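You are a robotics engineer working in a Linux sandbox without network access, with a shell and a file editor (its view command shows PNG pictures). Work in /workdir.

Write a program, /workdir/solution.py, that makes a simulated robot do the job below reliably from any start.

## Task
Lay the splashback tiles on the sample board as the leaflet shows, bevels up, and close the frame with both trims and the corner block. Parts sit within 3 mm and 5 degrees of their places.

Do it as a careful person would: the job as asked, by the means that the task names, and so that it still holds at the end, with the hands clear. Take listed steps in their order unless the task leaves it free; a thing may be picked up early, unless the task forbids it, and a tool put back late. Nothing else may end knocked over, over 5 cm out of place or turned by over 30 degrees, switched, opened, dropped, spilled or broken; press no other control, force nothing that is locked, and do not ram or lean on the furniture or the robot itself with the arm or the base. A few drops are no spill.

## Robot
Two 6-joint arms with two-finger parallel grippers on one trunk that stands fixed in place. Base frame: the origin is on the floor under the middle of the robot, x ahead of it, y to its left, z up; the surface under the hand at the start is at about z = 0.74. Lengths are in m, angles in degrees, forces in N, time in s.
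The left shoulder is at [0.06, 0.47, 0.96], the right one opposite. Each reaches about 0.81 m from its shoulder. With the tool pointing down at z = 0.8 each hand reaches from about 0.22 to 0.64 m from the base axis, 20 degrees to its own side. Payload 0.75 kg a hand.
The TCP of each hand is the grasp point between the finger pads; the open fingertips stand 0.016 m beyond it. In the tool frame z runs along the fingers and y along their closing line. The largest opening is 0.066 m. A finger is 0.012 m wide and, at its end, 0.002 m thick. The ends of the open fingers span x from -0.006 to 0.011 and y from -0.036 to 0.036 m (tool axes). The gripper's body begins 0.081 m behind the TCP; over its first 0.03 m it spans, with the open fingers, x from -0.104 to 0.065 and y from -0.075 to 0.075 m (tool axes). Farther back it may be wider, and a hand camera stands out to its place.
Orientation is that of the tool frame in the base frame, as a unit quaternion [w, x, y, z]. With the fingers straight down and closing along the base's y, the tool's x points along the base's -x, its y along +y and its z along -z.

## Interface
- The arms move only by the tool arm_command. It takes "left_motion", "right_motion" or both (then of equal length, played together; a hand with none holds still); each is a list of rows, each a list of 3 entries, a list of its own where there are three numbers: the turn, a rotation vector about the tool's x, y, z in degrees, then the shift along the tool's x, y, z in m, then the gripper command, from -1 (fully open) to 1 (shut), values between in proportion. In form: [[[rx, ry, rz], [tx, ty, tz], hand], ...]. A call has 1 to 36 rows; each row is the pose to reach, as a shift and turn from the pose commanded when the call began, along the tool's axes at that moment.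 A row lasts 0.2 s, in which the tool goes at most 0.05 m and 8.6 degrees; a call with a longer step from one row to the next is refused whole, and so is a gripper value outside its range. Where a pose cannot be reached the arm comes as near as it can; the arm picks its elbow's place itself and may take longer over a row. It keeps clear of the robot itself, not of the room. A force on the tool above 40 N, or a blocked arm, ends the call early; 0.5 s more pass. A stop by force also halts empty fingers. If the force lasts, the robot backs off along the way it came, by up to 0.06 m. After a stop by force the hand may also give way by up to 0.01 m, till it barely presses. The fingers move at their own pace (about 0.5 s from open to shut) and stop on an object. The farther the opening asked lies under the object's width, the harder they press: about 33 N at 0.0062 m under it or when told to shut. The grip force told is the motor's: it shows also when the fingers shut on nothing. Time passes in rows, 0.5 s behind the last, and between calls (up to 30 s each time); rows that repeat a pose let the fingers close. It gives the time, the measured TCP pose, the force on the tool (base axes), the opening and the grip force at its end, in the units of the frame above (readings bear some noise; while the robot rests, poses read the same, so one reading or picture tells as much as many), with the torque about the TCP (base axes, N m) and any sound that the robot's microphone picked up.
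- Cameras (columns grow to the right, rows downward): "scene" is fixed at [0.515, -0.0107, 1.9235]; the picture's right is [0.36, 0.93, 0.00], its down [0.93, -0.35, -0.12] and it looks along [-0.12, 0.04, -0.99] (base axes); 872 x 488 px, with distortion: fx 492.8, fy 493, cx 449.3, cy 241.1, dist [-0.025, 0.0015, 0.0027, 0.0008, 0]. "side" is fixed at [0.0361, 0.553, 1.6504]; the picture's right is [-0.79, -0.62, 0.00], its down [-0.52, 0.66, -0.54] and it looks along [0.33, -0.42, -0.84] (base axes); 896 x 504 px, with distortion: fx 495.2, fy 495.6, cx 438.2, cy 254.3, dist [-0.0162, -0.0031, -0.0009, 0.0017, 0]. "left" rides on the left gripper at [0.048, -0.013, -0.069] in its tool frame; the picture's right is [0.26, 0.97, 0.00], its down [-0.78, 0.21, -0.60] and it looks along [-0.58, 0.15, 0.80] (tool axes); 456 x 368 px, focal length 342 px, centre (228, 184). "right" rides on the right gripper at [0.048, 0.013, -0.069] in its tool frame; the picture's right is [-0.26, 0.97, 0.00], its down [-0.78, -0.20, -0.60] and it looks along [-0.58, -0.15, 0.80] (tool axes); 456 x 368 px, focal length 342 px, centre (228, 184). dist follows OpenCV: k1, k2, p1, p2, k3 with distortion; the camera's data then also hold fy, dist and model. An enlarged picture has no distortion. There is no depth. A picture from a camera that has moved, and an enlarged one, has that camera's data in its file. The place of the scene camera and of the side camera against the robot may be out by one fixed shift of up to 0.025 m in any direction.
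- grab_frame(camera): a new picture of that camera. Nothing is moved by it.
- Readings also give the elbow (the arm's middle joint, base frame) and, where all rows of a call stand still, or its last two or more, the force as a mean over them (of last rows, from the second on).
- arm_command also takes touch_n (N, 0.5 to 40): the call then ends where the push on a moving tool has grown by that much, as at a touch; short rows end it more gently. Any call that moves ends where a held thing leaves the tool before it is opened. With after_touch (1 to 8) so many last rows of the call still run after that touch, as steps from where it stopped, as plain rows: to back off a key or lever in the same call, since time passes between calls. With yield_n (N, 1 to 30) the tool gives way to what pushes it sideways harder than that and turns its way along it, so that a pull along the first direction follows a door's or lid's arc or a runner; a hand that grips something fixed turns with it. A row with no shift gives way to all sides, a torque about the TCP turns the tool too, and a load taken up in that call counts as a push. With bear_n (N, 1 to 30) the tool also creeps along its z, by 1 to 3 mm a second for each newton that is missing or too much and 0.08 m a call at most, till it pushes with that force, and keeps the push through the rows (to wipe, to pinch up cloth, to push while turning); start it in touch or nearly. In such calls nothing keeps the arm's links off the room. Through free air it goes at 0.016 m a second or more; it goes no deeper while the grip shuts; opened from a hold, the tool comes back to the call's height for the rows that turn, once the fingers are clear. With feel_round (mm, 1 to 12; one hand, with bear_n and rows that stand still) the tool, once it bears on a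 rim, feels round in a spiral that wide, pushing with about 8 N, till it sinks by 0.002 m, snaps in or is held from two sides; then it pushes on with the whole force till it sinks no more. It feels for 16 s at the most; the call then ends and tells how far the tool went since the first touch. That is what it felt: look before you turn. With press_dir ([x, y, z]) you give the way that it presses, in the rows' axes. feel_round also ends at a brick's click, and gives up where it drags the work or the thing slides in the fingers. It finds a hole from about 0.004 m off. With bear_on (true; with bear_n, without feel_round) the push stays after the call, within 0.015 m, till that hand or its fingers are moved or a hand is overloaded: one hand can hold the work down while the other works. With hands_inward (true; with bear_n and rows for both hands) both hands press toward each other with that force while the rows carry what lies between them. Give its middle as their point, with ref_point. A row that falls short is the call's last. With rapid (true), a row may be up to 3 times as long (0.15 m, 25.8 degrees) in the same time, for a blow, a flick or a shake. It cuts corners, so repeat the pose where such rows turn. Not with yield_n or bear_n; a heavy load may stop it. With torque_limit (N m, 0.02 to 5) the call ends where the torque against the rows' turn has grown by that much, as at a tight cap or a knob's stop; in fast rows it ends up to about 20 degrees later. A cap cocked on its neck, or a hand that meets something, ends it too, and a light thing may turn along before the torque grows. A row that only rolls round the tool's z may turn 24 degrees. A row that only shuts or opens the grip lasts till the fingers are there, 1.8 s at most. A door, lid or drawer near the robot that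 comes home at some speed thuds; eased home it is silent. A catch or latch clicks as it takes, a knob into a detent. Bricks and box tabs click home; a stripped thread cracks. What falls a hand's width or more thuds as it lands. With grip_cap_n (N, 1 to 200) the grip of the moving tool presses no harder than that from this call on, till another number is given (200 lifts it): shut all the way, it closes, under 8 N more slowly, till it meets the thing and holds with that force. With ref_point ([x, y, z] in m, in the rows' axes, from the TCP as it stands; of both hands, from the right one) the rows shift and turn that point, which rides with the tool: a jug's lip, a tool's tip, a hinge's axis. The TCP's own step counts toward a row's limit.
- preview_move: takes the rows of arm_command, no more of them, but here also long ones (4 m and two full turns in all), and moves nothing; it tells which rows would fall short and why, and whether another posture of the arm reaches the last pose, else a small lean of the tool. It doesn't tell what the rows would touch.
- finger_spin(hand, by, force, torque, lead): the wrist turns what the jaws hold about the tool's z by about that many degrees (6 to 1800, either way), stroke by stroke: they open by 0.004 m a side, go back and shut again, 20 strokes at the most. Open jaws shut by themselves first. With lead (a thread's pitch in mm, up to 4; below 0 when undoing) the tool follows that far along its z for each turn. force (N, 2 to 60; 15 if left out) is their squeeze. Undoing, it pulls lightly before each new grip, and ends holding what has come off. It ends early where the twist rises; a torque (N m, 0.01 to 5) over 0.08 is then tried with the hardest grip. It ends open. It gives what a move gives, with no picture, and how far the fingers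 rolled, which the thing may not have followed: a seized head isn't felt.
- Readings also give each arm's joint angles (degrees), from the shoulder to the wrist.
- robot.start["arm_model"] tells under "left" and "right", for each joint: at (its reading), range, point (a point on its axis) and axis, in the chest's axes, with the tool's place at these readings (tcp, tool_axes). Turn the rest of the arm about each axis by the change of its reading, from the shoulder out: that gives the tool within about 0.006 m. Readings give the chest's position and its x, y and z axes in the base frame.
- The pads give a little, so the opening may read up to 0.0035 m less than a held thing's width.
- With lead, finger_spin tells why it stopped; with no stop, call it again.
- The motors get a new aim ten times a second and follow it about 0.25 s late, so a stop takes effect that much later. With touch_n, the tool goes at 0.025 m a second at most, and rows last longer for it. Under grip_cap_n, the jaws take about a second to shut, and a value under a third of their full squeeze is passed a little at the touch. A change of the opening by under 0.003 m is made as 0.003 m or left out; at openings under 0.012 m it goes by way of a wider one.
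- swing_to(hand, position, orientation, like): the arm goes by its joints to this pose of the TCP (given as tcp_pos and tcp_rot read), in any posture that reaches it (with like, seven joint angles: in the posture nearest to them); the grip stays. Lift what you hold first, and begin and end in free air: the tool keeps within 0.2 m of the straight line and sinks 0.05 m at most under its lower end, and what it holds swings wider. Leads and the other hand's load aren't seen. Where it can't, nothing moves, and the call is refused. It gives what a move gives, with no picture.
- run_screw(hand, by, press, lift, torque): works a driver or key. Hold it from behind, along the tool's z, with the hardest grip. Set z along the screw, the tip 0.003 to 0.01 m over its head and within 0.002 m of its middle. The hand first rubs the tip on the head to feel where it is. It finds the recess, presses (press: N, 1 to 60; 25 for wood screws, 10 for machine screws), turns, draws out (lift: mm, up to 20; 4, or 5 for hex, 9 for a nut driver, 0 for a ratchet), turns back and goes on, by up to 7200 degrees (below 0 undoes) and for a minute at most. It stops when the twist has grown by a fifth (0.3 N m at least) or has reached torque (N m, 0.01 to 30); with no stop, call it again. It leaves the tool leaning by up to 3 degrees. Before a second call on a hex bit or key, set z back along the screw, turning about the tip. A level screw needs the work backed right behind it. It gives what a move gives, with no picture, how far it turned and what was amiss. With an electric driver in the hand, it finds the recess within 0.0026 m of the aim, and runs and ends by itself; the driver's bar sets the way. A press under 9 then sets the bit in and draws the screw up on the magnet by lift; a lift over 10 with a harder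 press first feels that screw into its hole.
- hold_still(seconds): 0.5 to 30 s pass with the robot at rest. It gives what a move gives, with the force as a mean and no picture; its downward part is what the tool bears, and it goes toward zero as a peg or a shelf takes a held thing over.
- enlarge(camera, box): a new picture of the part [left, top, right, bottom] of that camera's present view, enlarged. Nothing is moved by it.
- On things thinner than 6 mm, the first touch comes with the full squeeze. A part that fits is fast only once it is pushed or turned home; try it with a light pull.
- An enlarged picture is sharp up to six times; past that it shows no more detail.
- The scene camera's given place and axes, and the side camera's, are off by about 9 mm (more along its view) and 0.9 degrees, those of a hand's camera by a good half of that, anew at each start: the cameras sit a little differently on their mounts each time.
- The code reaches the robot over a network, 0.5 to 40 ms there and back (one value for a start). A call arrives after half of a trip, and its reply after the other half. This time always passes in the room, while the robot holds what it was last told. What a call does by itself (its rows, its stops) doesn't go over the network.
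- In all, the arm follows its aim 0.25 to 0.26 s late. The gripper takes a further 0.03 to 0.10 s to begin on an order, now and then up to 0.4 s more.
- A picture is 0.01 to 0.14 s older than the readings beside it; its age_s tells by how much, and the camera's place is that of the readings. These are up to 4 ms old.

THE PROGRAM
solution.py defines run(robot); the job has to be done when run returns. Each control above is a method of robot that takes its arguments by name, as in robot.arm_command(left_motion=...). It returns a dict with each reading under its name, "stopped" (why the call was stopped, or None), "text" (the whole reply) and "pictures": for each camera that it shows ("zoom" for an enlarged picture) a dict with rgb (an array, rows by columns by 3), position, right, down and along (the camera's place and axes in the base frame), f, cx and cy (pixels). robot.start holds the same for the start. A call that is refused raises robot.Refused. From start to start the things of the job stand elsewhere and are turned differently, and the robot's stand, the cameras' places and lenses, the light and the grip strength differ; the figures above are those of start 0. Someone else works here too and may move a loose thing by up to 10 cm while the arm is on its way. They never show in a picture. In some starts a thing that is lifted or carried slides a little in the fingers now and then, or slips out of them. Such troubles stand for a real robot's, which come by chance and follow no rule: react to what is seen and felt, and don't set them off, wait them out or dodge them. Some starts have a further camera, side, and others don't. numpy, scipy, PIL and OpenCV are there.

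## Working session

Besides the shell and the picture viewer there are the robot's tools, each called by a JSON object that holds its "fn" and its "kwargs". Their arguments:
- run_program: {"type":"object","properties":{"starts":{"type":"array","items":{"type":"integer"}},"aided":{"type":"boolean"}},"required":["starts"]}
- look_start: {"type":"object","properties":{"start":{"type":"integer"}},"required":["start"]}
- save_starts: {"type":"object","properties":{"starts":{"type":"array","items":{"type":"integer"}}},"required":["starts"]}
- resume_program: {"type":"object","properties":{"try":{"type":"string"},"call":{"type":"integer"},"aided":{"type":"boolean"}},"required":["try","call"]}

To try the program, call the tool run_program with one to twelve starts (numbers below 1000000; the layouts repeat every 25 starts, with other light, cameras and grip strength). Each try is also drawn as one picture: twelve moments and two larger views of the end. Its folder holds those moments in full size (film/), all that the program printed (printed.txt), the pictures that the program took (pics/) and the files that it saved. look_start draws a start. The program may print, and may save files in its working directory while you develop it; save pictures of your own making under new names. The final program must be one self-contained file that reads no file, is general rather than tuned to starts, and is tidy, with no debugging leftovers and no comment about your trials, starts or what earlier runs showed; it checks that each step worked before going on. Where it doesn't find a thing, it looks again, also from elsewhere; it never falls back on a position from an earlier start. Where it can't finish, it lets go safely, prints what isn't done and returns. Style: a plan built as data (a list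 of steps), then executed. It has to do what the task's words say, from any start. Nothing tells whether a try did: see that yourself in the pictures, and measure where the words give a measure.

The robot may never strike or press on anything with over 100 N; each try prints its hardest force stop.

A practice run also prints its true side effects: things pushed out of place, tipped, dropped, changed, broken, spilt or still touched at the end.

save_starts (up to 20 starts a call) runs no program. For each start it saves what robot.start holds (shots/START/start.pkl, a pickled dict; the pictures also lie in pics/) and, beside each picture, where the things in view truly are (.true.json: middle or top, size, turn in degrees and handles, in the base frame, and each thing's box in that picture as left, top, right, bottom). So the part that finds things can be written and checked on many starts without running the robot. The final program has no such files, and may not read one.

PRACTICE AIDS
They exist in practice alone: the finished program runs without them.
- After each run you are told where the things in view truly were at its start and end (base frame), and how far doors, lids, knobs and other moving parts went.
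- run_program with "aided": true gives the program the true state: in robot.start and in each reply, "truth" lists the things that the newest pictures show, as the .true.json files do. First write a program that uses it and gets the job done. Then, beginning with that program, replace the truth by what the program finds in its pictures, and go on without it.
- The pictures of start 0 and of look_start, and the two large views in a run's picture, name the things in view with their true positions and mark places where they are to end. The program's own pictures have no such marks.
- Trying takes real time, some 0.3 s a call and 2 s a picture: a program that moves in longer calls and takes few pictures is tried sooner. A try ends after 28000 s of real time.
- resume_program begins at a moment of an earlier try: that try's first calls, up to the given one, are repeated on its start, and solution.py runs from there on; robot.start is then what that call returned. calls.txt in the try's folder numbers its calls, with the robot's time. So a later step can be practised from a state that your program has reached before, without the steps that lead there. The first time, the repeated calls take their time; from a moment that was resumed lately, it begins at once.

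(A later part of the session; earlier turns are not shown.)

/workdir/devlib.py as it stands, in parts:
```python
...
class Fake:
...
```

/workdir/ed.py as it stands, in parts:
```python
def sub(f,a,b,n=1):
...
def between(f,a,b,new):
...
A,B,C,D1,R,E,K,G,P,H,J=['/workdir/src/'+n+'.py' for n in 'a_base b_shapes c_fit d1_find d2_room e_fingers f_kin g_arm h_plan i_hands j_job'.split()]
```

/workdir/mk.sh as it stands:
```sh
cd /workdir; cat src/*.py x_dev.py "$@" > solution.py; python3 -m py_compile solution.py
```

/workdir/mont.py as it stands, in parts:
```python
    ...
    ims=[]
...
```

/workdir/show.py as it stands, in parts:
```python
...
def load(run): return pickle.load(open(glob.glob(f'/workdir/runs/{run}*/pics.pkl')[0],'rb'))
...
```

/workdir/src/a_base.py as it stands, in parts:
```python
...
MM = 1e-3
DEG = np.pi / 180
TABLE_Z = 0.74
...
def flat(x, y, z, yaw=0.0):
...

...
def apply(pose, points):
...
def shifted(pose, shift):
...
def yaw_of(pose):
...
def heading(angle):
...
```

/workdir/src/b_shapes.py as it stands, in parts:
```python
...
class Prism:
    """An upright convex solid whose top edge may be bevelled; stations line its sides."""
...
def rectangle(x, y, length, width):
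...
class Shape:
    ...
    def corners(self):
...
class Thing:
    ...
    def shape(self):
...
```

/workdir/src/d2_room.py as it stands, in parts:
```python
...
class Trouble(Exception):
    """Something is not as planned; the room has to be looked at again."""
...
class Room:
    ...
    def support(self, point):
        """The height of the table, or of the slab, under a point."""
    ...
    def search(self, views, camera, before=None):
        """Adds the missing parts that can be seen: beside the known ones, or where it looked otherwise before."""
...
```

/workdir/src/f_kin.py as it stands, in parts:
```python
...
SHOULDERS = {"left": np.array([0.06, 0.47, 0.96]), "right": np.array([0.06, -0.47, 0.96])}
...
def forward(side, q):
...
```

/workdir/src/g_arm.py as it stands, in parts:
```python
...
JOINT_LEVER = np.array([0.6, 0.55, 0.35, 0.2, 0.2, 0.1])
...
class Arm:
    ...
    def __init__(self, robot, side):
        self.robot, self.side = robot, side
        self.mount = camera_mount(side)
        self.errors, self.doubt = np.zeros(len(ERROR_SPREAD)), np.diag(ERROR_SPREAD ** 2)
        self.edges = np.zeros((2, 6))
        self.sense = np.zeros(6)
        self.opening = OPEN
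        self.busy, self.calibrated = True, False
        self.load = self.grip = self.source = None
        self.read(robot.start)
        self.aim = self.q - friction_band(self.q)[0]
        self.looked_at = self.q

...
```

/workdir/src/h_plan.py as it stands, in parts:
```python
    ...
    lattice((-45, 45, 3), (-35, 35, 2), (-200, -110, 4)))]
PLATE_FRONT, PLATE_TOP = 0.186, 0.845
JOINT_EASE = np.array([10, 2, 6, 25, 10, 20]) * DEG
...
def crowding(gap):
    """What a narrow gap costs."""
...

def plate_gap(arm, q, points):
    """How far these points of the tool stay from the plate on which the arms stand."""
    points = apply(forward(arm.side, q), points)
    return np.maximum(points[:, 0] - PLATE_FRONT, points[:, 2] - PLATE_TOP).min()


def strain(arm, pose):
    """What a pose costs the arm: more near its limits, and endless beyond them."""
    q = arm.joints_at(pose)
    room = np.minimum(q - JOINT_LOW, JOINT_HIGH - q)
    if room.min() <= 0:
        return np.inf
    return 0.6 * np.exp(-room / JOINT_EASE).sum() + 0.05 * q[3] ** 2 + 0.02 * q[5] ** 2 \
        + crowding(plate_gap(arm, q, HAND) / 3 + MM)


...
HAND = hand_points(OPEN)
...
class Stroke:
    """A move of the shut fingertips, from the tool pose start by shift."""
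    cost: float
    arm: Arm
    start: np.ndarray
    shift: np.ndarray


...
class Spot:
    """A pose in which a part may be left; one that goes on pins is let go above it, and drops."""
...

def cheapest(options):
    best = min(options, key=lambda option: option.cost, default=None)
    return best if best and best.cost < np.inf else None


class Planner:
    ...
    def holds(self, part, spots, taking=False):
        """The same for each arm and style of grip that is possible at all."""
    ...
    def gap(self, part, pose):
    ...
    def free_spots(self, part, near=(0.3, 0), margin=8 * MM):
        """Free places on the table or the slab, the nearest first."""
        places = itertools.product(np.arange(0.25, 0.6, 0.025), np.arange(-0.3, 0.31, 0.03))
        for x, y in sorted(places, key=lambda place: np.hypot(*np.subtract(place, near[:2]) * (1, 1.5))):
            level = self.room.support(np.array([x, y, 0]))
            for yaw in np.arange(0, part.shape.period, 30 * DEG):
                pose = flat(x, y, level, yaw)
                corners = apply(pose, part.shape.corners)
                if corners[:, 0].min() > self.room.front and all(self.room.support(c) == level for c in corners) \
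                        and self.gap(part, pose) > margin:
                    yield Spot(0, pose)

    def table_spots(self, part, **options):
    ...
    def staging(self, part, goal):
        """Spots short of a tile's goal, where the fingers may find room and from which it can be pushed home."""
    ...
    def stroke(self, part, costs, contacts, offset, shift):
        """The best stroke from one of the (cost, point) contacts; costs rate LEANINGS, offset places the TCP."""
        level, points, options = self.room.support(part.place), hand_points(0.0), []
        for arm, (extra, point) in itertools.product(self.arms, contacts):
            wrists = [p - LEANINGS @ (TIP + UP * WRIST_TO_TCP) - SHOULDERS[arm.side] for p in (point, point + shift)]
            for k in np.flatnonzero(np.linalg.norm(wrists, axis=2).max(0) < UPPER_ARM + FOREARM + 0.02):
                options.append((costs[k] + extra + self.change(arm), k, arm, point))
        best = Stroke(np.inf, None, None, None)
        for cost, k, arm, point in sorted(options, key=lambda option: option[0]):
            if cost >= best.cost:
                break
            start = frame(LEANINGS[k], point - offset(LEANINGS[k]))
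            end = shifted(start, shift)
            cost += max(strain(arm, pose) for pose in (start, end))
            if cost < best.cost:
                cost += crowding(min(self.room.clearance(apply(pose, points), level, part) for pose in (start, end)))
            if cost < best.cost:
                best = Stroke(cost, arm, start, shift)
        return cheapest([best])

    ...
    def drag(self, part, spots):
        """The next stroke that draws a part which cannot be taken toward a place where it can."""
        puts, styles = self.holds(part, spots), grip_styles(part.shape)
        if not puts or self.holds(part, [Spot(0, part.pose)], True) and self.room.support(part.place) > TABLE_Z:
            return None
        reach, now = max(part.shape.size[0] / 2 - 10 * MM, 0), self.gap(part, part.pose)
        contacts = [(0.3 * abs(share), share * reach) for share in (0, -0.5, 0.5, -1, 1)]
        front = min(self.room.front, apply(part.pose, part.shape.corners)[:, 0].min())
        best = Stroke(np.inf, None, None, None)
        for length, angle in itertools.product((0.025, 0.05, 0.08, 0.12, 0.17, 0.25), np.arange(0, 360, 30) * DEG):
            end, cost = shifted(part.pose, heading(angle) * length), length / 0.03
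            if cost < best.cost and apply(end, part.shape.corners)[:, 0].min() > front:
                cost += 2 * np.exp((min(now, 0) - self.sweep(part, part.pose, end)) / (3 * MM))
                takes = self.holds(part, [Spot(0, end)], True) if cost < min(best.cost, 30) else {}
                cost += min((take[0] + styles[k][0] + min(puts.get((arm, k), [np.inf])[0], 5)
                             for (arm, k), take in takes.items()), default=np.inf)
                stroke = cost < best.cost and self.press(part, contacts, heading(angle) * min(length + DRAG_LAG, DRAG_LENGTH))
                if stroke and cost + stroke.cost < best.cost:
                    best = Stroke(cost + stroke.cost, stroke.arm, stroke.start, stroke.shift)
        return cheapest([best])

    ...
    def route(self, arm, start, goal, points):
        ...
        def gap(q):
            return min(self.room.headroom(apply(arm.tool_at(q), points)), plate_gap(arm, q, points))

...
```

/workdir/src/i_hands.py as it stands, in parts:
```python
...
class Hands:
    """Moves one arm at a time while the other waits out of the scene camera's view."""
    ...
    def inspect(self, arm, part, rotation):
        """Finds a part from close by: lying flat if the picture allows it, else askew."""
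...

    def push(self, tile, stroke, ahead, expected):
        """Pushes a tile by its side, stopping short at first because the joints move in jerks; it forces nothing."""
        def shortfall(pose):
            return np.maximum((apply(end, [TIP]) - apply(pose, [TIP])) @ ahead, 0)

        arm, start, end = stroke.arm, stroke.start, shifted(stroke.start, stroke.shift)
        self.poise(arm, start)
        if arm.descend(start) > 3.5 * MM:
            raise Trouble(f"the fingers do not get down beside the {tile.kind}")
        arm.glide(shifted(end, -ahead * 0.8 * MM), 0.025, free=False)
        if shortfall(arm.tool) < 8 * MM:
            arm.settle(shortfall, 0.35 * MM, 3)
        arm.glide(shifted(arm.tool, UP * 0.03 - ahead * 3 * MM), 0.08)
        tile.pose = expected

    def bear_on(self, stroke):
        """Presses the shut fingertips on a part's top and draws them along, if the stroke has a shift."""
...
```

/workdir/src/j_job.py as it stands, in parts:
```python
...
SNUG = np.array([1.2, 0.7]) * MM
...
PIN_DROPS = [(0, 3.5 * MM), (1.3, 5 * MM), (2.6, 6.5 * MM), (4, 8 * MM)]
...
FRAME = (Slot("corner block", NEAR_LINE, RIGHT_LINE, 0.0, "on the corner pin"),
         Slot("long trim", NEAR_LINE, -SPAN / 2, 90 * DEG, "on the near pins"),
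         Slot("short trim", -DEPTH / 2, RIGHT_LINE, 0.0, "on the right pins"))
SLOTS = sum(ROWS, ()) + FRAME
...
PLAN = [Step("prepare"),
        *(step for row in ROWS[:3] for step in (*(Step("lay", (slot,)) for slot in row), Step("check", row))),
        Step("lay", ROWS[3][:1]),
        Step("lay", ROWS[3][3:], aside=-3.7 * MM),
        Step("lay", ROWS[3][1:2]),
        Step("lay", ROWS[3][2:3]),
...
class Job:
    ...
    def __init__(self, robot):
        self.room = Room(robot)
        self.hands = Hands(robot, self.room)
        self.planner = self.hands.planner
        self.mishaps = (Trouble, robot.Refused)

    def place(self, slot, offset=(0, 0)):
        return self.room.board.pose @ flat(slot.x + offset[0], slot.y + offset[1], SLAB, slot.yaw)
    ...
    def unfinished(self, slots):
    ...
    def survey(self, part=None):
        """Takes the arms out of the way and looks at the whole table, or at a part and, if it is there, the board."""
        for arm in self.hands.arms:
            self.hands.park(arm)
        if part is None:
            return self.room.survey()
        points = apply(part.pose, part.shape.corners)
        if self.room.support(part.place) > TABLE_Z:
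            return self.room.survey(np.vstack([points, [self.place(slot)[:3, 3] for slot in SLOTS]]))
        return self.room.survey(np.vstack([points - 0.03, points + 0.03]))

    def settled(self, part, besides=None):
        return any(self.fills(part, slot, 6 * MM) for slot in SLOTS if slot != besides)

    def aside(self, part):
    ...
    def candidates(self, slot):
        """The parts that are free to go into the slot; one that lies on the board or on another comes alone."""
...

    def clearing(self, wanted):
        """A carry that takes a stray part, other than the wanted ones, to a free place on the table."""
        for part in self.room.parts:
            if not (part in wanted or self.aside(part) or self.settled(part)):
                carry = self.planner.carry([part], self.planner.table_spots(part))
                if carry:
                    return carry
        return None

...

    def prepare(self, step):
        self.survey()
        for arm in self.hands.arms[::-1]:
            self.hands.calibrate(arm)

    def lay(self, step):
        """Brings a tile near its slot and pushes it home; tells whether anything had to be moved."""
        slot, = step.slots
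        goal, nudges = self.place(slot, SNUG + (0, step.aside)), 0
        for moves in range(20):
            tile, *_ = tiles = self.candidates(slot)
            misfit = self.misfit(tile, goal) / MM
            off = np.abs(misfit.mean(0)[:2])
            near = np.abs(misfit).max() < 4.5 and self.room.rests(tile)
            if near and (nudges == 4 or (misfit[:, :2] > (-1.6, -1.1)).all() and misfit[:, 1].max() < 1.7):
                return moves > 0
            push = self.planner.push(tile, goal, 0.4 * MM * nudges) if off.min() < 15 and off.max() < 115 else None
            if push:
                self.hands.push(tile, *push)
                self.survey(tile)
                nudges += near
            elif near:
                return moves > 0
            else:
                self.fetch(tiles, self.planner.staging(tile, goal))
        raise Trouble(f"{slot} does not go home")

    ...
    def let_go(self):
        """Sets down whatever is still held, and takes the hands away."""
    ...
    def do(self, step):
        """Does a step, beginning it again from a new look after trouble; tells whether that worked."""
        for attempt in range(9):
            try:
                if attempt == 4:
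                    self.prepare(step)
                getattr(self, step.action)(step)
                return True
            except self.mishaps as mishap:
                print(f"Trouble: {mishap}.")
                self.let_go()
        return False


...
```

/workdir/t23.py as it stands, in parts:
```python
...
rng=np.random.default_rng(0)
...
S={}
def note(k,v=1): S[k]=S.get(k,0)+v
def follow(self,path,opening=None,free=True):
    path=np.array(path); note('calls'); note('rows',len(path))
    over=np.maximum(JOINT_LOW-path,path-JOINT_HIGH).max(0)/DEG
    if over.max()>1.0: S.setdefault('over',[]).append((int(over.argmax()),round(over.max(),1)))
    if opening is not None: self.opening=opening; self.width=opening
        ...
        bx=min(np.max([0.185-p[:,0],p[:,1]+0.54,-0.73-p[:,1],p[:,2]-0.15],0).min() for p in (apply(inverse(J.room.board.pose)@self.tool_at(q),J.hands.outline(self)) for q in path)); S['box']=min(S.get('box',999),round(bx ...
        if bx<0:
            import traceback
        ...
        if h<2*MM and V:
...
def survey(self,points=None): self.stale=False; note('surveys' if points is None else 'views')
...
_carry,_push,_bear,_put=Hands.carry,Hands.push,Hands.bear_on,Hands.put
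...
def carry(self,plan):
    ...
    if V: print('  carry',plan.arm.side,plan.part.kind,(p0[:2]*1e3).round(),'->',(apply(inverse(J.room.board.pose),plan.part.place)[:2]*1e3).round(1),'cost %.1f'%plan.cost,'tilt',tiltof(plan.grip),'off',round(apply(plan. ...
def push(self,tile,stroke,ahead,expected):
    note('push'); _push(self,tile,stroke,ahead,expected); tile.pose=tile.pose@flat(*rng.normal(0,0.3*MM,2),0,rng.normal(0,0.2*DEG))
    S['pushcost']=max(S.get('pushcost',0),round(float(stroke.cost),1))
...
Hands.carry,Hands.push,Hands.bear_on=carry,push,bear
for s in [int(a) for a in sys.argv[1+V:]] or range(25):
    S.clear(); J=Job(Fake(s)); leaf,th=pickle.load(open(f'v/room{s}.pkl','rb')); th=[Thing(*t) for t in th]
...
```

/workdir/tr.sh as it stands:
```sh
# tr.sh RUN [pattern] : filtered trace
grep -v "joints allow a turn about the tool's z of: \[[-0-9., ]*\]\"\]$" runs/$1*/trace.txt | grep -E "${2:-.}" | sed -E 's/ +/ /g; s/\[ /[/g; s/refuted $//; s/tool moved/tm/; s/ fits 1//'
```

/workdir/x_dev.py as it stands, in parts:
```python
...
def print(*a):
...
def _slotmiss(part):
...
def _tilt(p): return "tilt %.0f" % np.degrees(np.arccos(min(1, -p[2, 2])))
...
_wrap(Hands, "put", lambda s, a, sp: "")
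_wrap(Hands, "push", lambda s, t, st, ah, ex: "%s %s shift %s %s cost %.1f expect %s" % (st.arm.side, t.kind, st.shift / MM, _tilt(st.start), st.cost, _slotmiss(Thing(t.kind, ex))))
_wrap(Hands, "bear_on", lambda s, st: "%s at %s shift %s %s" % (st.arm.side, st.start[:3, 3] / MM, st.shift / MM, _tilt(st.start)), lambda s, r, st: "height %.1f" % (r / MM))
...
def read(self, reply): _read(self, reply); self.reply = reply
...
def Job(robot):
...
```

```bash
cd /workdir && cat > t47.py <<'E'
from devlib import *
import re,collections
out=pickle.load(open('runs/031_start13/body.pkl','rb'))
print(collections.Counter(re.sub(r'[-0-9.]+','#',t)[:150] for q,t in out).most_common(8))
class A: side='left'
rows=[]
for q,t in out:
    p=apply(forward('left',q),HAND); d=np.hypot(p[:,0]-0.06,p[:,1]-0.47); i=d.argmin()
    rows.append(('body' in t, 'every row' in t, d[i],p[i,2],plate_gap(A,q,HAND),q[2]/DEG,q[4]/DEG,q[1]/DEG))
r=np.array(rows,float)
np.set_printoptions(precision=3)
print('by plate gap (col>0.13)')
for lo in np.arange(-0.02,0.03,0.005):
    m=(r[:,4]>=lo)&(r[:,4]<lo+0.005)&(r[:,2]>0.13); print('%.3f'%lo,m.sum(),int(r[m,0].sum()),int(r[m,1].sum()))
print('by col (plate>0.002)')
for lo in np.arange(0.04,0.2,0.01):
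    m=(r[:,2]>=lo)&(r[:,2]<lo+0.01)&(r[:,4]>0.002); print('%.3f'%lo,m.sum(),int(r[m,0].sum()),int(r[m,1].sum()))
m=(r[:,0]>0)&(r[:,4]>0.002); print(r[m][np.argsort(-r[m,2])][:25,2:])
E
python3 t47.py
```

```text
[('every row is in reach', 663), ("left hand would fall short: row # (row #: the arm would meet the robot's body; short by # m and # degrees; no clear posture reaches the last pose from", 125), ('left hand would fall short: row # (row #: joint # at its end (# is at the shoulder); short by # m and # degrees; another posture of the arm reaches th', 101), ('left hand would fall short: row # (row #: joint # at its end (# is at the shoulder); short by # m and # degrees; no clear posture reaches the last pos', 10), ("left hand would fall short: row # (row #: the arm would meet the robot's body; short by # m and # degrees; another posture of the arm reaches the last", 1)]
by plate gap (col>0.13)
-0.020 26 15 8
-0.015 32 21 9
-0.010 35 3 26
-0.005 45 0 40
0.000 44 0 32
0.005 48 0 44
0.010 33 0 27
0.015 69 0 62
0.020 62 0 55
0.025 59 0 53
by col (plate>0.002)
0.040 3 3 0
0.050 7 6 1
0.060 10 4 1
0.070 12 4 4
0.080 24 5 17
0.090 16 1 10
0.100 42 0 37
0.110 46 0 41
0.120 49 0 42
0.130 64 0 58
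0.140 78 0 69
0.150 75 0 68
0.160 34 0 31
0.170 24 0 21
0.180 12 0 11
0.190 10 0 10
[[   0.091    0.876    0.006  143.225   20.794  -77.533]
 [   0.088    0.985    0.02   134.505   69.487  -96.087]
 [   0.085    0.897    0.02   142.034   24.457  -78.104]
 [   0.084    0.891    0.005  130.336   80.029  -82.82 ]
 [   0.082    0.977    0.047  135.131   81.146  -91.119]
 [   0.082    0.965    0.007  134.372   75.259  -88.473]
 [   0.077    0.994    0.034  132.921   88.794  -89.381]
 [   0.076    0.888    0.004  133.46    77.951  -85.146]
 [   0.076    0.951    0.008  141.013   58.128  -98.191]
 [   0.072    0.901    0.045  132.965   87.084  -86.804]
 [   0.065    0.973    0.025  139.776   68.908 -102.847]
 [   0.063    1.051    0.05   132.99    90.195  -90.289]
 [   0.062    0.95     0.003  142.222   60.593  -95.248]
 [   0.061    0.897    0.011  134.546   81.38   -86.292]
 [   0.057    0.942    0.004  148.991   56.877  -97.467]
 [   0.056    1.007    0.049  135.689   93.295  -95.401]
 [   0.055    0.962    0.021  140.353   79.84   -98.877]
 [   0.053    0.997    0.048  139.032   79.22  -102.354]
 [   0.053    1.002    0.008  141.488   81.816  -90.007]
 [   0.053    0.983    0.031  149.082   71.407 -102.671]
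 [   0.049    0.925    0.008  143.873   70.057  -92.945]
 [   0.042    0.899    0.011  138.813   83.125  -88.721]
 [   0.041    0.94     0.048  133.003   93.306  -93.108]]
```

```bash
cd /workdir && cat >> t47.py <<'E'
print('----')
c=collections.defaultdict(list)
for q,t in out:
    m=re.search(r'joint (\d) at its end',t)
    if m: c[m.group(1)].append(q/DEG)
np.set_printoptions(precision=0)
for k,v in c.items():
    v=np.array(v); print(k,len(v)); print(v[:8])
ok=np.array([q/DEG for q,t in out if 'every row' in t]); print(ok.min(0),ok.max(0))
E
python3 t47.py | sed -n '/----/,$p'
```

```text
----
6 111
[[ -23.  -83.  130.   -1.   55.  160.]
 [ -43.  -83.  133.   18.   21.  152.]
 [  51.  -53.  110.  -18.   67. -168.]
 [ -96.  -76.  118.   32.   65.   94.]
 [ -59.  -96.  135.   35.   67.  136.]
 [  74.  -78.  135.  -39.   33.  -95.]
 [  47.  -88.  138.   -3.   44. -151.]
 [ -70.  -69.  102.   -3.   61.  163.]]
[ -98. -105.   60. -117.   15. -170.] [104. -26. 155. 105. 101. 168.]
```

```bash
cd /workdir && cat ed.py && python3 - <<'E'
from ed import *
sub(P,'''PLATE_FRONT, PLATE_TOP = 0.186, 0.845''','''PLATE_FRONT, PLATE_TOP, COLUMN_RADIUS = 0.186, 0.845, 0.094''')
sub(P,'''def plate_gap(arm, q, points):
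    """How far these points of the tool stay from the plate on which the arms stand."""
    points = apply(forward(arm.side, q), points)
    return np.maximum(points[:, 0] - PLATE_FRONT, points[:, 2] - PLATE_TOP).min()
''','''def body_gap(arm, q, points):
    """How far these points of the tool stay from the arm's column and the plate on which it stands."""
    points = apply(forward(arm.side, q), points)
    return min(np.maximum(points[:, 0] - PLATE_FRONT, points[:, 2] - PLATE_TOP).min(),
               np.hypot(*(points - SHOULDERS[arm.side]).T[:2]).min() - COLUMN_RADIUS)
''')
sub(P,'''    """What a pose costs the arm: more near its limits, and endless beyond them."""''',
'''    """What a pose costs the arm: more near its limits and where it has had trouble, and endless beyond the limits."""''')
sub(P,'''    return 0.6 * np.exp(-room / JOINT_EASE).sum() + 0.05 * q[3] ** 2 + 0.02 * q[5] ** 2 \\
        + crowding(plate_gap(arm, q, HAND) / 3 + MM)''','''    troubles = sum(np.abs((q - there) * JOINT_LEVER).max() < 0.05 for there in arm.troubles)
    return 0.6 * np.exp(-room / JOINT_EASE).sum() + 0.05 * q[3] ** 2 + 0.02 * q[5] ** 2 \\
        + crowding(body_gap(arm, q, HAND) / 3 + MM) + 0.5 * troubles ** 3''')
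sub(P,'plate_gap(arm, q, points))','body_gap(arm, q, points))')
sub(G,'''        self.load = self.grip = self.source = None
''','''        self.load = self.grip = self.source = None
        self.troubles = []
''')
sub(P,'''        places = itertools.product(np.arange(0.25, 0.6, 0.025), np.arange(-0.3, 0.31, 0.03))''',
'''        places = itertools.product(np.arange(0.25, 0.6, 0.0125), np.arange(-0.36, 0.37, 0.03))''')
sub(P,'''                corners = apply(pose, part.shape.corners)
                if corners[:, 0].min() > self.room.front and all(self.room.support(c) == level for c in corners) \\
                        and self.gap(part, pose) > margin:
''','''                if apply(pose, part.shape.corners)[:, 0].min() > self.room.front and self.gap(part, pose) > margin \\
                        and all(self.room.support(point) == level for point in apply(pose, 0.6 * part.shape.corners)):
''')
sub(P,'''        if not puts or self.holds(part, [Spot(0, part.pose)], True) and self.room.support(part.place) > TABLE_Z:
            return None
''','''        takeable = self.holds(part, [Spot(0, part.pose)], True)
        if not puts or takeable and self.room.support(part.place) > TABLE_Z:
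            return None
        relay = np.inf if takeable else 5
''')
sub(P,'''min(puts.get((arm, k), [np.inf])[0], 5)''','''min(puts.get((arm, k), [np.inf])[0], relay)''')
sub(P,'''        """The next stroke that draws a part which cannot be taken toward a place where it can."""''',
'''        """The next stroke that draws a part toward a place where it can be taken, or taken better."""''')
between(J,'    def clearing(self, wanted):','    def prepare(self, step):','''    def clearing(self, parts):
        """A carry that takes the first of these parts that can be taken to a free place at its side of the table."""
        carries = (self.planner.carry([part], self.planner.table_spots(part, near=(0.35, np.sign(part.place[1]) * 0.3)))
                   for part in parts)
        return next(filter(None, carries), None)

    def fetch(self, parts, spots):
        """Moves one of the parts on its way: carried, or else dragged; or takes away what may be in that way."""
        others = sorted((part for part in self.room.parts if part not in parts and not self.settled(part)),
                        key=lambda part: abs(part.place[1]))
        move = (self.planner.carry(parts, spots)
                or self.clearing(part for part in others if not self.aside(part))
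                or cheapest(filter(None, (self.planner.drag(part, spots) for part in parts)))
                or self.clearing(part for part in others if abs(part.place[1]) < 0.15))
        if move is None:
            raise Trouble(f"no {parts[0].kind} can be reached")
        if isinstance(move, Carry):
            self.hands.carry(move)
        else:
            self.hands.inspect(move.arm, move.part, move.start[:3, :3])
            move = self.planner.drag(move.part, spots) or move
            self.hands.bear_on(move)
            move.part.pose = shifted(move.part.pose, move.shift)
        self.survey(move.part)

''')
sub(P,'''    """A move of the shut fingertips, from the tool pose start by shift."""
    cost: float
    arm: Arm
''','''    """A move of the shut fingertips against a part, from the tool pose start by shift."""
    cost: float
    arm: Arm
    part: Thing
''')
sub(P,'''        best = Stroke(np.inf, None, None, None)
        for cost, k, arm, point in''','''        best = NO_STROKE
        for cost, k, arm, point in''')
sub(P,'best = Stroke(cost, arm, start, shift)','best = Stroke(cost, arm, part, start, shift)')
sub(P,'''        best = Stroke(np.inf, None, None, None)
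        for length, angle''','''        best = NO_STROKE
        for length, angle''')
sub(P,'best = Stroke(cost + stroke.cost, stroke.arm, stroke.start, stroke.shift)','best = replace(stroke, cost=cost + stroke.cost)')
sub(P,'''def cheapest(options):''','''NO_STROKE = Stroke(np.inf, None, None, None, None)


def cheapest(options):''')
sub(J,'''        for attempt in range(9):
            try:''','''        for arm in self.hands.arms:
            arm.troubles = []
        for attempt in range(9):
            try:''')
sub(J,'''                print(f"Trouble: {mishap}.")
''','''                print(f"Trouble: {mishap}.")
                for arm in self.hands.arms:
                    arm.troubles += [arm.aim] * arm.busy
''')
E
sed -i 's/plate_gap/body_gap/g' t23.py t46.py t47.py; grep -n "plate_gap" -r src x_*.py; grep -n "def between" -A8 ed.py | head -12; sed -n '/def clearing/,/def prepare/p' src/j_job.py | head -5
```

```text
def sub(f,a,b,n=1):
    s=open(f).read(); assert s.count(a)>=1,(f,a); assert n==0 or s.count(a)==1,('many',f,a); open(f,'w').write(s.replace(a,b))
def between(f,a,b,new):
    s=open(f).read(); i=s.index(a); j=s.index(b,i) if b else len(s); open(f,'w').write(s[:i]+new+s[j:])
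A,B,C,D1,R,E,K,G,P,H,J=['/workdir/src/'+n+'.py' for n in 'a_base b_shapes c_fit d1_find d2_room e_fingers f_kin g_arm h_plan i_hands j_job'.split()]
x_body.py:16:        col = np.hypot(p[:, 0] - 0.06, p[:, 1] - 0.47).min(); pl = plate_gap(left, q, HAND)
3:def between(f,a,b,new):
4-    s=open(f).read(); i=s.index(a); j=s.index(b,i) if b else len(s); open(f,'w').write(s[:i]+new+s[j:])
5-A,B,C,D1,R,E,K,G,P,H,J=['/workdir/src/'+n+'.py' for n in 'a_base b_shapes c_fit d1_find d2_room e_fingers f_kin g_arm h_plan i_hands j_job'.split()]
    def clearing(self, parts):
        """A carry that takes the first of these parts that can be taken to a free place at its side of the table."""
        carries = (self.planner.carry([part], self.planner.table_spots(part, near=(0.35, np.sign(part.place[1]) * 0.3)))
                   for part in parts)
        return next(filter(None, carries), None)
```

```bash
cd /workdir && python3 - <<'E'
from ed import *
sub(H,'''    def push(self, tile, stroke, ahead, expected):''','''    def push(self, stroke, ahead, expected):''')
sub(H,'''        arm, start, end = stroke.arm, stroke.start, shifted(stroke.start, stroke.shift)
''','''        arm, tile, start, end = stroke.arm, stroke.part, stroke.start, shifted(stroke.start, stroke.shift)
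''')
sub(J,'self.hands.push(tile, *push)','self.hands.push(*push)')
sub('x_dev.py','''lambda s, t, st, ah, ex: "%s %s shift %s %s cost %.1f expect %s" % (st.arm.side, t.kind, st.shift / MM, _tilt(st.start), st.cost, _slotmiss(Thing(t.kind, ex))))''','''lambda s, st, ah, ex: "%s %s shift %s %s cost %.1f expect %s" % (st.arm.side, st.part.kind, st.shift / MM, _tilt(st.start), st.cost, _slotmiss(Thing(st.part.kind, ex))))''')
sub('t23.py','''def push(self,tile,stroke,ahead,expected):
    note('push'); _push(self,tile,stroke,ahead,expected);''','''def push(self,stroke,ahead,expected):
    tile=stroke.part; note('push'); _push(self,stroke,ahead,expected);''')
s=open('t23.py').read()
head=s[:s.index('for s in [int(a)')]
head=head.replace("        if bx<0:","        if False:")
open('t48.py','w').write(head+'''
def scatter(part,near,lo,hi,anywhere):
    R=J.room
    for _ in range(40):
        p=near+heading(rng.uniform(0,7))*rng.uniform(lo,hi); lv=R.support(p)
        pose=flat(p[0],p[1],lv,yaw_of(part.pose)+anywhere*rng.normal(0,0.6))
        c=apply(pose,part.shape.corners)
        if (anywhere or lv==TABLE_Z) and c[:,0].min()>R.front-0.01 and all(R.support(k)==lv for k in c) and J.planner.gap(part,pose)>(0.5*MM if anywhere else 6*MM):
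            part.pose=pose; return True
    return False
_inspect=Hands.inspect
def inspect(self,arm,part,rot):
    if rng.random()<0.04:
        loose=[p for p in J.room.parts if J.aside(p)]
        p=part if rng.random()<0.5 or not loose else loose[rng.integers(len(loose))]
        if J.aside(p) and scatter(p,p.place,0.04,0.1,False):
            note('moved')
            if V: print('   moved',p.kind,p.place[:2])
            if p is part: raise Trouble('sim moved')
    _inspect(self,arm,part,rot)
def put(self,arm,spots):
    if rng.random()<SLIP:
        part=arm.load; u=rng.random()
        if scatter(part,part.place*(1-u)+spots[0].pose[:3,3]*u,0,0.02,True):
            note('slips'); arm.load=None
            if V: print('   slip',part.kind,part.place[:2])
            raise Trouble('sim slip')
    _put(self,arm,spots)
Hands.inspect,Hands.put=inspect,put
import builtins
def print(*a,**k):
    if isinstance(a[0],str) and a[0].startswith(('Trouble','While')):
        if 'sim ' not in a[0]: S.setdefault('troubles',[]).append(a[0][9:])
        if not V: return
    builtins.print(*a,**k)
devlib.print=print
for seed in [int(a) for a in sys.argv[1+V:]]:
    s=seed%25; rng=np.random.default_rng(seed); SLIP=0.15*(rng.random()<0.4)
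    S.clear(); J=Job(Fake(s)); leaf,th=pickle.load(open(f'v/room{s}.pkl','rb')); th=[Thing(*t) for t in th]
    if s==16: th[-1].pose=flat(0.4,-0.55,TABLE_Z)
    sh=np.r_[rng.uniform(-22,22,2),0]*MM; snap=np.r_[np.round((th[0].place[:2]-(0.0145,0.0))/0.05)*0.05+(0.0145,-0.0015),0]-th[0].place*(1,1,0)
    for t in th: t.pose=shifted(t.pose,sh+snap)
    leaf=shifted(leaf,sh+snap)
    for a in J.hands.arms: a.errors[:6]=rng.normal(0,[0.8,0.4,0.4,1.8,1.8,1.8])*DEG; a.errors[6:9]=sh+np.r_[rng.normal(0,3,2),0]*MM
    R=J.room; R.leaflet,R.board,R.parts=leaf,th[0],th[1:]; R.clutter=[Prism(apply(R.board.pose@flat(0.265,-0.635,0,-8*DEG),np.c_[rectangle(0,0,0.09,0.135),np.zeros(4)])[:,:2],0,0.9,'neutral')]; R.front=min(apply(t.pose,t.shape.corners)[:,0].min() for t in th)
    t0=time.time(); ok=all(J.do(st) for st in PLAN); J.let_go()
    for k in ('surveys','rows','box','looks','views'): S.pop(k,0)
    print(seed,'OK' if ok and not J.unfinished(SLOTS) else 'FAIL','t %.0f'%(time.time()-t0),str(S).replace("'","")[:330],flush=True)
''')
E
cat > simr.sh <<'E'
# simr.sh FROM TO : randomised offline sims on two cores
seq $1 $2 | xargs -P2 -n5 timeout 3000 python3 t48.py >> v/simr.txt 2>&1
E
rm -f v/simr.txt; timeout 560 bash simr.sh 100 124; sort -n v/simr.txt
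```

```text
100 OK t 25 {calls: 429, head: 8, carry: 17, maxcost: 4.5, push: 21, pushcost: 1.4, relay: 2}
101 OK t 30 {calls: 422, head: 7, carry: 17, maxcost: 4.4, push: 19, pushcost: 1.4, relay: 2, drag: 1, moved: 1}
102 OK t 37 {calls: 445, head: 4, carry: 17, maxcost: 2.7, push: 16, pushcost: 1.7, relay: 7, slips: 3, drag: 1, moved: 1}
103 FAIL t 34 {calls: 317, head: 36, carry: 11, maxcost: 6.7, push: 15, pushcost: 2.1, relay: 3, slips: 1, drag: 1, troubles: [no green tile can be reached., no green tile can be reached., no green tile can be reached., no green tile can be reached., no green tile can be reached., no green tile can be reached., no green tile can be reached., 
104 OK t 29 {calls: 424, head: 12, carry: 18, maxcost: 4.8, push: 17, pushcost: 1.7, relay: 4, moved: 1}
105 OK t 23 {calls: 388, head: 8, carry: 17, maxcost: 3.8, push: 17, pushcost: 1.7, relay: 1, moved: 1}
106 OK t 44 {calls: 510, head: 32, carry: 17, maxcost: 5.5, push: 25, pushcost: 1.4, relay: 4, drag: 3}
107 OK t 28 {calls: 447, head: 20, carry: 18, maxcost: 4.5, push: 23, pushcost: 0.8, drag: 2, moved: 1}
108 OK t 59 {calls: 423, head: 11, carry: 17, maxcost: 4.3, push: 19, pushcost: 1.5, relay: 2, drag: 1}
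109 OK t 47 {calls: 478, head: 22, carry: 19, maxcost: 4.8, push: 24, pushcost: 1.5, relay: 4, moved: 3}
110 OK t 41 {calls: 502, head: 17, carry: 17, maxcost: 4.9, push: 24, pushcost: 1.4, relay: 4, drag: 3}
111 OK t 54 {calls: 421, head: 18, carry: 17, maxcost: 4.6, push: 20, pushcost: 1.5, relay: 2, moved: 1}
112 OK t 61 {calls: 447, head: -3, carry: 22, slips: 3, moved: 3, maxcost: 4.5, push: 17, pushcost: 1.6, drag: 4, relay: 1}
113 OK t 27 {calls: 399, head: 8, carry: 19, maxcost: 2.5, push: 15, pushcost: 1.2, relay: 2, slips: 2, moved: 1}
114 OK t 23 {calls: 375, head: 7, carry: 18, maxcost: 2.4, push: 15, pushcost: 1.4, moved: 3, relay: 1}
115 OK t 51 {calls: 430, head: 8, carry: 17, maxcost: 4.6, push: 20, pushcost: 1.7, relay: 2, drag: 1}
116 OK t 45 {calls: 450, head: 13, carry: 19, maxcost: 2.5, push: 15, pushcost: 1.0, relay: 5, moved: 1, drag: 3, slips: 1}
117 OK t 22 {calls: 377, head: 0, carry: 17, maxcost: 3.2, push: 16, pushcost: 1.6, relay: 1, moved: 1}
118 OK t 25 {calls: 398, head: 4, carry: 20, maxcost: 4.2, push: 18, pushcost: 1.6, relay: 1, moved: 3}
119 OK t 102 {calls: 440, head: 8, carry: 17, maxcost: 4.5, push: 20, pushcost: 1.9, relay: 3, drag: 2, moved: 1}
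120 OK t 24 {calls: 371, head: 6, carry: 17, maxcost: 3.2, push: 15, pushcost: 1.3, relay: 2, moved: 1}
121 OK t 65 {calls: 489, head: 21, carry: 18, moved: 2, maxcost: 4.9, push: 23, pushcost: 1.7, relay: 4, drag: 2}
122 OK t 31 {calls: 439, head: 19, carry: 18, maxcost: 4.7, push: 20, pushcost: 1.6, relay: 2, moved: 2, drag: 2}
123 OK t 22 {calls: 385, head: 7, carry: 18, maxcost: 3.2, push: 17, pushcost: 1.7, relay: 1, moved: 1}
124 OK t 26 {calls: 378, head: 18, carry: 17, maxcost: 2.8, push: 15, pushcost: 1.4, relay: 1, drag: 1}
```

```bash
cd /workdir && python3 t48.py v 103 | cut -c1-160 | grep -v "^Trouble" | tail -32
```

```text
  carry left black tile [605. 386.] -> [-98.9 -52.3] cost 3.7 tilt 37 off 0
    push left [39. -0.] cost 0.3 tilt 25 lean 0.36 flat 0.05
    push left [31.7  0.5] cost 0.5 tilt 33 lean 0.47 flat 0.06
    push left [16.  3.] cost 0.6 tilt 33 lean 0.47 flat 0.08
  carry right black tile [ 394. -313.] -> [ -99.3 -150.2] cost 3.8 tilt 35 off 0
    push right [39. -1.] cost 0.3 tilt 25 lean 0.37 flat 0.04
    push right [32.3  0.4] cost 0.6 tilt 33 lean 0.47 flat 0.07
    push right [16.   2.7] cost 0.6 tilt 33 lean 0.47 flat 0.07
  carry left black tile [668. 230.] -> [-189.5 -114.5] cost 2.7 tilt 22 off 0
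   slip black tile [ 0.6  -0.14]
  drag black tile [ 0.6  -0.14] [-0.05 -0.03  0.  ] 25
  carry right black tile [ 549. -172.] -> [ -58.6 -249.9] cost 2.6 tilt 30 off 0
    push right [26.5 -0.4] cost 0.3 tilt 25 lean 0.42 flat 0.01
    push right [16.5  2.9] cost 0.3 tilt 25 lean 0.42 flat -0.00
  carry right half tile [ 584. -359.] -> [-190.7 -114. ] cost 1.7 tilt 12 off 0
  carry left half tile [462. -30.] -> [-76.9 -40.8] cost 1.5 tilt 30 off 0
    push left [ 3.6 20.3] cost 2.1 tilt 46 lean 0.01 flat -0.01
  carry left grey tile [489. 324.] -> [-133.4 -100.1] cost 3.1 tilt 37 off 0
    push left [39.  -1.6] cost 0.4 tilt 25 lean 0.37 flat 0.04
    push left [17.2  0.4] cost 0.5 tilt 33 lean 0.47 flat 0.07
    push left [16.3  2.9] cost 0.5 tilt 33 lean 0.38 flat 0.08
  carry left grey tile [384. 270.] -> [-178.4 -197.8] cost 6.7 tilt 43 off -13
  carry left grey tile [484. 185.] -> [-178.2  -83.7] cost 1.9 tilt 22 off 0
  carry right grey tile [474.   1.] -> [ -88.6 -201.1] cost 1.5 tilt 30 off 0
    push right [19.1  3.9] cost 0.3 tilt 25 lean 0.42 flat -0.02
  carry right half tile [ 568. -450.] -> [ -75.9 -284.3] cost 0.9 tilt 12 off 0
    push right [ 1.9 16.4] cost 0.2 tilt 25 lean 0.42 flat 0.02
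  carry left black tile [372. 420.] -> [-135.3  -53. ] cost 1.2 tilt 22 off 0
    push left [16.2  3.8] cost 0.2 tilt 25 lean 0.42 flat 0.00
  carry right long trim [374. -72.] -> [-238.8 -294.8] cost 0.1 tilt 0 off 0
103 FAIL t 33 {calls: 317, head: 36, carry: 11, maxcost: 6.7, push: 15, pushcost: 2.1, relay: 3, slips: 1, drag: 1, troubles: [no green tile can be reached., no
```

```bash
cd /workdir && cat >> t48.py <<'E'
    if not ok: pickle.dump((R.camera,R.leaflet,R.front,[(t.kind,t.pose,t.toppled) for t in R.things],[(a.mount,a.errors,a.doubt,a.edges,a.calibrated) for a in J.hands.arms],R.clutter),open(f'v/fail{seed}.pkl','wb'))
E
python3 t48.py 103 | cut -c1-60; cat > t49.py <<'E'
from devlib import *
import sys
seed=int(sys.argv[1]); J=Job(Fake(seed)); R=J.room; P=J.planner
R.camera,R.leaflet,R.front,th,arms,R.clutter=pickle.load(open(f'v/fail{seed}.pkl','rb')); th=[Thing(*t) for t in th]; R.board,R.parts=th[0],th[1:]; R.stale=False
for a,s in zip(J.hands.arms,arms): a.mount,a.errors,a.doubt,a.edges,a.calibrated=s; a.busy=False
slot=next(s for s in SLOTS if s in J.unfinished(SLOTS)) if len(sys.argv)<3 else SLOTS[int(sys.argv[2])]; print(slot)
goal=J.place(slot,SNUG); tiles=J.candidates(slot)
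print([(p.kind,p.place[:2].round(3).tolist(),round(yaw_of(p.pose)/DEG)) for p in R.parts if not J.settled(p)])
spots=P.staging(tiles[0],goal) if slot not in FRAME else [Spot(cost, J.place(slot), drop) for cost, drop in PIN_DROPS]
puts=P.holds(tiles[0],spots); print('spots',len(spots),'puts',[(a.side[0],k) for a,k in puts][:40])
for t in tiles: print('takes',t.place,[(a.side[0],k) for a,k in P.holds(t,[Spot(0,t.pose)],True)][:40])
im=np.full((700,1200,3),255,np.uint8); px=lambda p:np.int32(np.c_[600-p[:,1]*800,760-p[:,0]*800])
for t in R.things:
    for s in t.shape.solids[:3]:
        c=apply(t.pose,t.shape.corners if t is not R.board else np.c_[rectangle(-0.1,-0.15,0.23,0.33),np.zeros(4)]); cv2.polylines(im,[cv2.convexHull(px(c))],True,(0,0,255) if t in tiles else (0,0,0),1)
cv2.imwrite('v/a.jpg',im[100:620])
E
python3 t49.py 103
```

```text
103 FAIL t 33 {calls: 317, head: 36, carry: 11, maxcost: 6.7
the green tile in row 3, place 2
[('black tile', [0.717, 0.376], 95), ('grey tile', [0.485, 0.423], 2), ('green tile', [0.488, -0.562], 25), ('half tile', [0.384, -0.521], 65), ('half tile', [0.469, -0.42], 6), ('long trim', [0.414, -0.21], 90), ('short trim', [0.708, -0.421], 50), ('corner block', [0.487, -0.487], 66)]
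spots 12 puts []
takes [ 0.49 -0.56  0.74] [('r', 0), ('r', 1), ('r', 2), ('r', 3), ('r', 4), ('r', 5), ('r', 6), ('r', 7), ('r', 8), ('r', 9), ('r', 10), ('r', 11), ('r', 12), ('r', 13), ('r', 14), ('r', 15), ('r', 16), ('r', 17), ('r', 18), ('r', 19), ('r', 20), ('r', 21), ('r', 22), ('r', 23), ('r', 24), ('r', 25), ('r', 26), ('r', 27), ('r', 28), ('r', 29)]
```

```bash
cd /workdir && python3 - <<'E'
from ed import *
sub(J,'''        self.mishaps = (Trouble, robot.Refused)
''','''        self.mishaps = (Trouble, robot.Refused)
        self.begun = set()
''')
sub(J,'''for slot in SLOTS if slot != besides)''','''for slot in self.begun - {besides})''')
sub(J,'''        for arm in self.hands.arms:
            arm.troubles = []
''','''        self.begun.update(step.slots)
        for arm in self.hands.arms:
            arm.troubles = []
''')
E
rm -f v/simr.txt; (bash simr.sh 200 399 &) ; sleep 570; sort -n v/simr.txt | grep -v " OK t [0-9][0-9] [^t]*{[^\[]*$" ; wc -l v/simr.txt
```

```text
206 FAIL t 90 {calls: 499, head: 33, carry: 19, maxcost: 4.8, push: 24, pushcost: 1.4, relay: 4, moved: 3, drag: 3, troubles: [no short trim can be reached., no short trim can be reached., no short trim can be reached., no short trim can be reached., no short trim can be reached., no short trim can be reached., no short trim can be reached., 
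31 v/simr.txt
```

```bash
cd /workdir; pgrep -f t48.py | wc -l; wc -l v/simr.txt; grep -v " OK " v/simr.txt | cut -c1-250; grep " OK " v/simr.txt | grep troubles | cut -c1-250; python3 t49.py 206
```

```text
5
79 v/simr.txt
206 FAIL t 90 {calls: 499, head: 33, carry: 19, maxcost: 4.8, push: 24, pushcost: 1.4, relay: 4, moved: 3, drag: 3, troubles: [no short trim can be reached., no short trim can be reached., no short trim can be reached., no short trim can be reached.,
231 FAIL t 47 {calls: 323, head: 44, carry: 10, maxcost: 4.9, push: 18, pushcost: 1.5, relay: 2, moved: 1, drag: 1, troubles: [no black tile can be reached., no black tile can be reached., no black tile can be reached., no black tile can be reached.,
251 FAIL t 40 {calls: 318, head: 15, carry: 12, maxcost: 4.2, push: 16, pushcost: 0.3, relay: 2, drag: 1, moved: 1, troubles: [no half tile can be reached., no half tile can be reached., no half tile can be reached., no half tile can be reached., no 
the short trim on the right pins
[('black tile', [0.536, -0.077], 90), ('grey tile', [0.586, -0.027], -90), ('grey tile', [0.586, 0.072], -90), ('black tile', [0.536, 0.121], -89), ('grey tile', [0.487, 0.072], -90), ('grey tile', [0.487, -0.028], 90), ('black tile', [0.635, 0.121], -90), ('black tile', [0.635, -0.077], 90), ('black tile', [0.636, 0.022], -90), ('green tile', [0.537, 0.022], 90), ('half tile', [0.487, -0.102], 0), ('half tile', [0.585, 0.146], -90), ('half tile', [0.487, 0.146], 0), ('half tile', [0.586, -0.102], 0), ('long trim', [0.453, 0.021], 90), ('short trim', [0.841, -0.27], -26), ('corner block', [0.453, -0.136], 0)]
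spots 4 puts [('r', 0), ('r', 1), ('r', 2), ('r', 3), ('r', 4), ('r', 5), ('r', 6), ('r', 7), ('r', 8), ('r', 9), ('r', 10), ('r', 11), ('r', 12), ('r', 13), ('r', 14), ('r', 15), ('r', 16), ('r', 17), ('r', 18), ('r', 19), ('r', 20), ('r', 21), ('r', 22), ('r', 23), ('r', 24), ('r', 25), ('r', 26), ('r', 27), ('r', 28), ('r', 29), ('r', 30), ('r', 31), ('r', 32), ('r', 33), ('r', 34), ('r', 35), ('r', 36), ('r', 37), ('r', 38), ('r', 39)]
takes [ 0.84 -0.27  0.74] []
```

```bash
cd /workdir && sed -i 's/^slot=next/J.begun=set(SLOTS)\nslot=next/; s/\[:40\])/[:8])/' t49.py && python3 t49.py 231 | cut -c1-700; python3 t49.py 251 | cut -c1-700
```

```text
the black tile in row 3, place 3
[('black tile', [0.848, 0.464], 106), ('grey tile', [0.629, 0.218], 84), ('grey tile', [0.517, 0.515], 41), ('half tile', [0.503, -0.435], 9), ('half tile', [0.491, -0.264], -2), ('long trim', [0.476, 0.301], -61), ('short trim', [0.79, -0.351], 154), ('corner block', [0.607, -0.484], 42)]
spots 30 puts [('r', 0), ('r', 1), ('r', 2), ('r', 3), ('r', 4), ('r', 5), ('r', 6), ('r', 7)]
takes [0.85 0.46 0.74] []
the grey tile in row 4, place 2
[('grey tile', [0.562, 0.193], 163), ('grey tile', [0.37, 0.203], 72), ('half tile', [0.852, -0.405], -36), ('long trim', [0.385, -0.175], 104), ('short trim', [0.617, -0.405], 89), ('corner block', [0.58, -0.292], 72)]
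spots 28 puts [('l', 0), ('l', 1), ('l', 2), ('l', 3), ('l', 4), ('l', 5), ('l', 6), ('l', 7)]
takes [0.56 0.19 0.74] [('l', 0), ('l', 1), ('l', 2), ('l', 3), ('l', 4), ('l', 5), ('l', 6), ('l', 7)]
takes [0.37 0.2  0.74] [('l', 0), ('l', 1), ('l', 2), ('l', 3), ('l', 4), ('l', 5), ('l', 6), ('l', 7)]
```

```bash
cd /workdir && bash tr.sh 030_start118 | awk '$2>=160 && $2<=190' | cut -c1-230; echo ======; bash tr.sh 030_start114 | awk '$2>=190 && $2<=228' | cut -c1-260
```

```text
 281.5 169 survey: pics to #54; 17 parts, missing []; laid: 0:1.0,-0.1/0.0 1:1.0,0.2/-0.0 2:0.9,-0.1/-0.0
 281.5 169 DO ('lay', ['the half tile in row 2, place 1'])
 281.5 169 CARRY right half tile [538.6 -473.3 740. ] cost 3.7 tilt 43 off 0 spots 36
 293.1 171 look#55 True share 0.71 of 292 tm [0.5 -0.4 0.6] [0.1 -0.1 -0.1] half tile [26. 26.] [26. 26.] vs guess [0.4 -0.1 -0. 0. -0. 0.1] b(-23.7 -603.9 -0.0 | -0.0 -0.0 65.2) 
 293.1 171 TAKE 
 294.6 173 settle x0 [-1.1 2.3] -> [-1.1 2.3]
 296.2 174 glide: miss [0.7 0.3 0.7] rot [-0.2 -0.2 0.2] F [-5. 1.7 3.8]
 296.2 174 descend: miss [0.7 0.3 0.7] rot [-0.2 -0.2 0.2] F [-5. 1.7 3.8]
 297.3 175 set_fingers: asked 40.1 width 47.9 force 26.8
 297.3 175 take: width 47.9 miss [2.1 0.2 0.8] rot [-0.1 -0.3 0.3] F [-7.4 2.1 4. ]
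 297.3 175 PUT 
 303.1 177 look#56 True fits 2 share 0.86 of 280 tm [1.2 -1.3 -0.4] [0.1 -0. -0.1] half tile [6. 13.] [8. 13.] vs guess [1.2 -10.5 -0.3 1.2 -0.1 -0.1] b(-135.3 -37.3 37.3 | 0.3 -1.1 90.1) slot[38.4 -12.1 25.7] max 38.5 
 304.7 178 glide: miss [1. -0.2 0.3] rot [0.2 0.1 -0.1] F [-6.1 -7.7 2. ]
 304.7 178 settle x0 [0.9 -0.2 1. -0.2] -> [0.9 -0.2 1. -0.2]
 306.0 179 glide: miss [2.6 5.2 15.2] rot [1.4 -0.2 -0.5] F [-6.4 -10.3 11. ]
 306.0 179 set_down: False
 307.8 181 look#57 True share 0.86 of 293 tm [0.1 0.7 0.6] [0.1 -0.1 -0. ] half tile [6. 13.] [8. 13.] vs guess [0.8 1.5 -0. -0. -0.1 0. ] b(-146.3 -26.7 39.8 | -0.4 0.1 89.8) slot[27.4 -1.6 28.2] max 28.4 
 309.1 182 glide: miss [-0.6 -1.6 -1.5] rot [-0.3 -0.2 0.1] F [1.7 2.1 2.2]
 309.9 183 settle x1 [-0.5 -1.6 -0.6 -1.6] -> [0.1 -0.3 0. -0.3]
 311.2 184 glide: miss [2.5 3.4 12.8] rot [1. -0.4 -0.2] F [-7.3 -11.8 9.7]
 311.2 184 set_down: False
 311.2 184 !! trouble in put the half tile does not go down
 311.2 184 !! trouble in carry the half tile does not go down
 311.2 184 PRINT Trouble: the half tile does not go down.
 311.2 184 LET_GO 
 312.3 185 glide: miss [-0.2 -0.5 -0.7] rot [-0.3 -0.2 0.2] F [4. 6.1 -5.6]
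 316.9 188 glide: miss [0.7 1.3 2.4] rot [0.2 -0. 0.1] F [-7.9 -7.4 5.6]
 319.3 189 set_fingers: asked 56.1 width 55.8 force 0.1
======
 335.2 190 glide: miss [-0.8 1.5 -1.7] rot [0.2 0.4 0.2] F [1. -0.3 -4.8]
 341.8 194 survey: pics to #53; 17 parts, missing []; laid: 0:0.8,0.8/0.2 1:0.5,0.1/-0.1 2:0.6,0.1/0.0 3:0.6,1.1/0.0
 341.8 194 DO ('lay', ['the grey tile in row 2, place 2'])
 341.8 194 CARRY left grey tile [544.6 468.7 740. ] cost 0.7 tilt 0 off 0 spots 46
 349.1 196 look#54 False fits 8 share 0.85 of 161 tm [-0.3 -0.1 0.3] [-0.1 0.1 -0. ] grey tile [57. 16.] [57. 18.] vs guess [0. 0. -0. -0. -0. 0.] b(-26.2 273.2 0.0 | 0.0 0.0 -68.7) refuted ['board']
 349.1 196 !! trouble in carry the grey tile is not where it should be
 349.1 196 PRINT Trouble: the grey tile is not where it should be.
 349.1 196 LET_GO 
 350.6 197 glide: miss [0.3 -0.1 0.1] rot [-0. -0. -0.] F [3.5 0.2 -1.9]
 358.3 209 survey: pics to #63; 17 parts, missing []; laid: 0:0.9,0.7/0.2 1:0.6,0.6/-0.2 2:0.6,-0.0/0.1 3:0.7,1.0/-0.2
 358.3 209 CARRY left grey tile [544.7 468.6 740. ] cost 0.7 tilt 0 off 0 spots 46
 367.6 211 look#64 False fits 8 share 0.85 of 161 tm [-0. -0. 0.] [-0. 0. -0.] grey tile [56. 14.] [56. 16.] vs guess [0. 0. -0. -0. -0. 0.] b(-26.2 273.2 0.0 | 0.0 0.0 -68.7) refuted ['board']
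 367.6 211 !! trouble in carry the grey tile is not where it should be
 367.6 211 PRINT Trouble: the grey tile is not where it should be.
 367.6 211 LET_GO 
 369.2 212 glide: miss [0.2 0. -0.2] rot [-0. -0. -0.1] F [1.6 0.3 -1.4]
 376.8 224 survey: pics to #73; 17 parts, missing []; laid: 0:0.9,0.7/0.2 1:0.6,0.6/-0.2 2:0.6,0.0/0.1 3:0.7,1.0/-0.2
 376.8 224 CARRY left grey tile [544.7 468.6 740. ] cost 0.7 tilt 0 off 0 spots 46
 386.4 226 look#74 True share 0.85 of 162 tm [0.4 -0.2 -0.3] [-0.1 0. 0. ] grey tile [57. 16.] [57. 18.] vs guess [0.5 -0.4 0. 0. -0. -0.1] b(-25.8 272.9 0.0 | 0.0 0.0 -68.8) 
 386.4 226 TAKE 
 387.6 228 settle x0 [0.5 -0.1] -> [0.5 -0.1]
```

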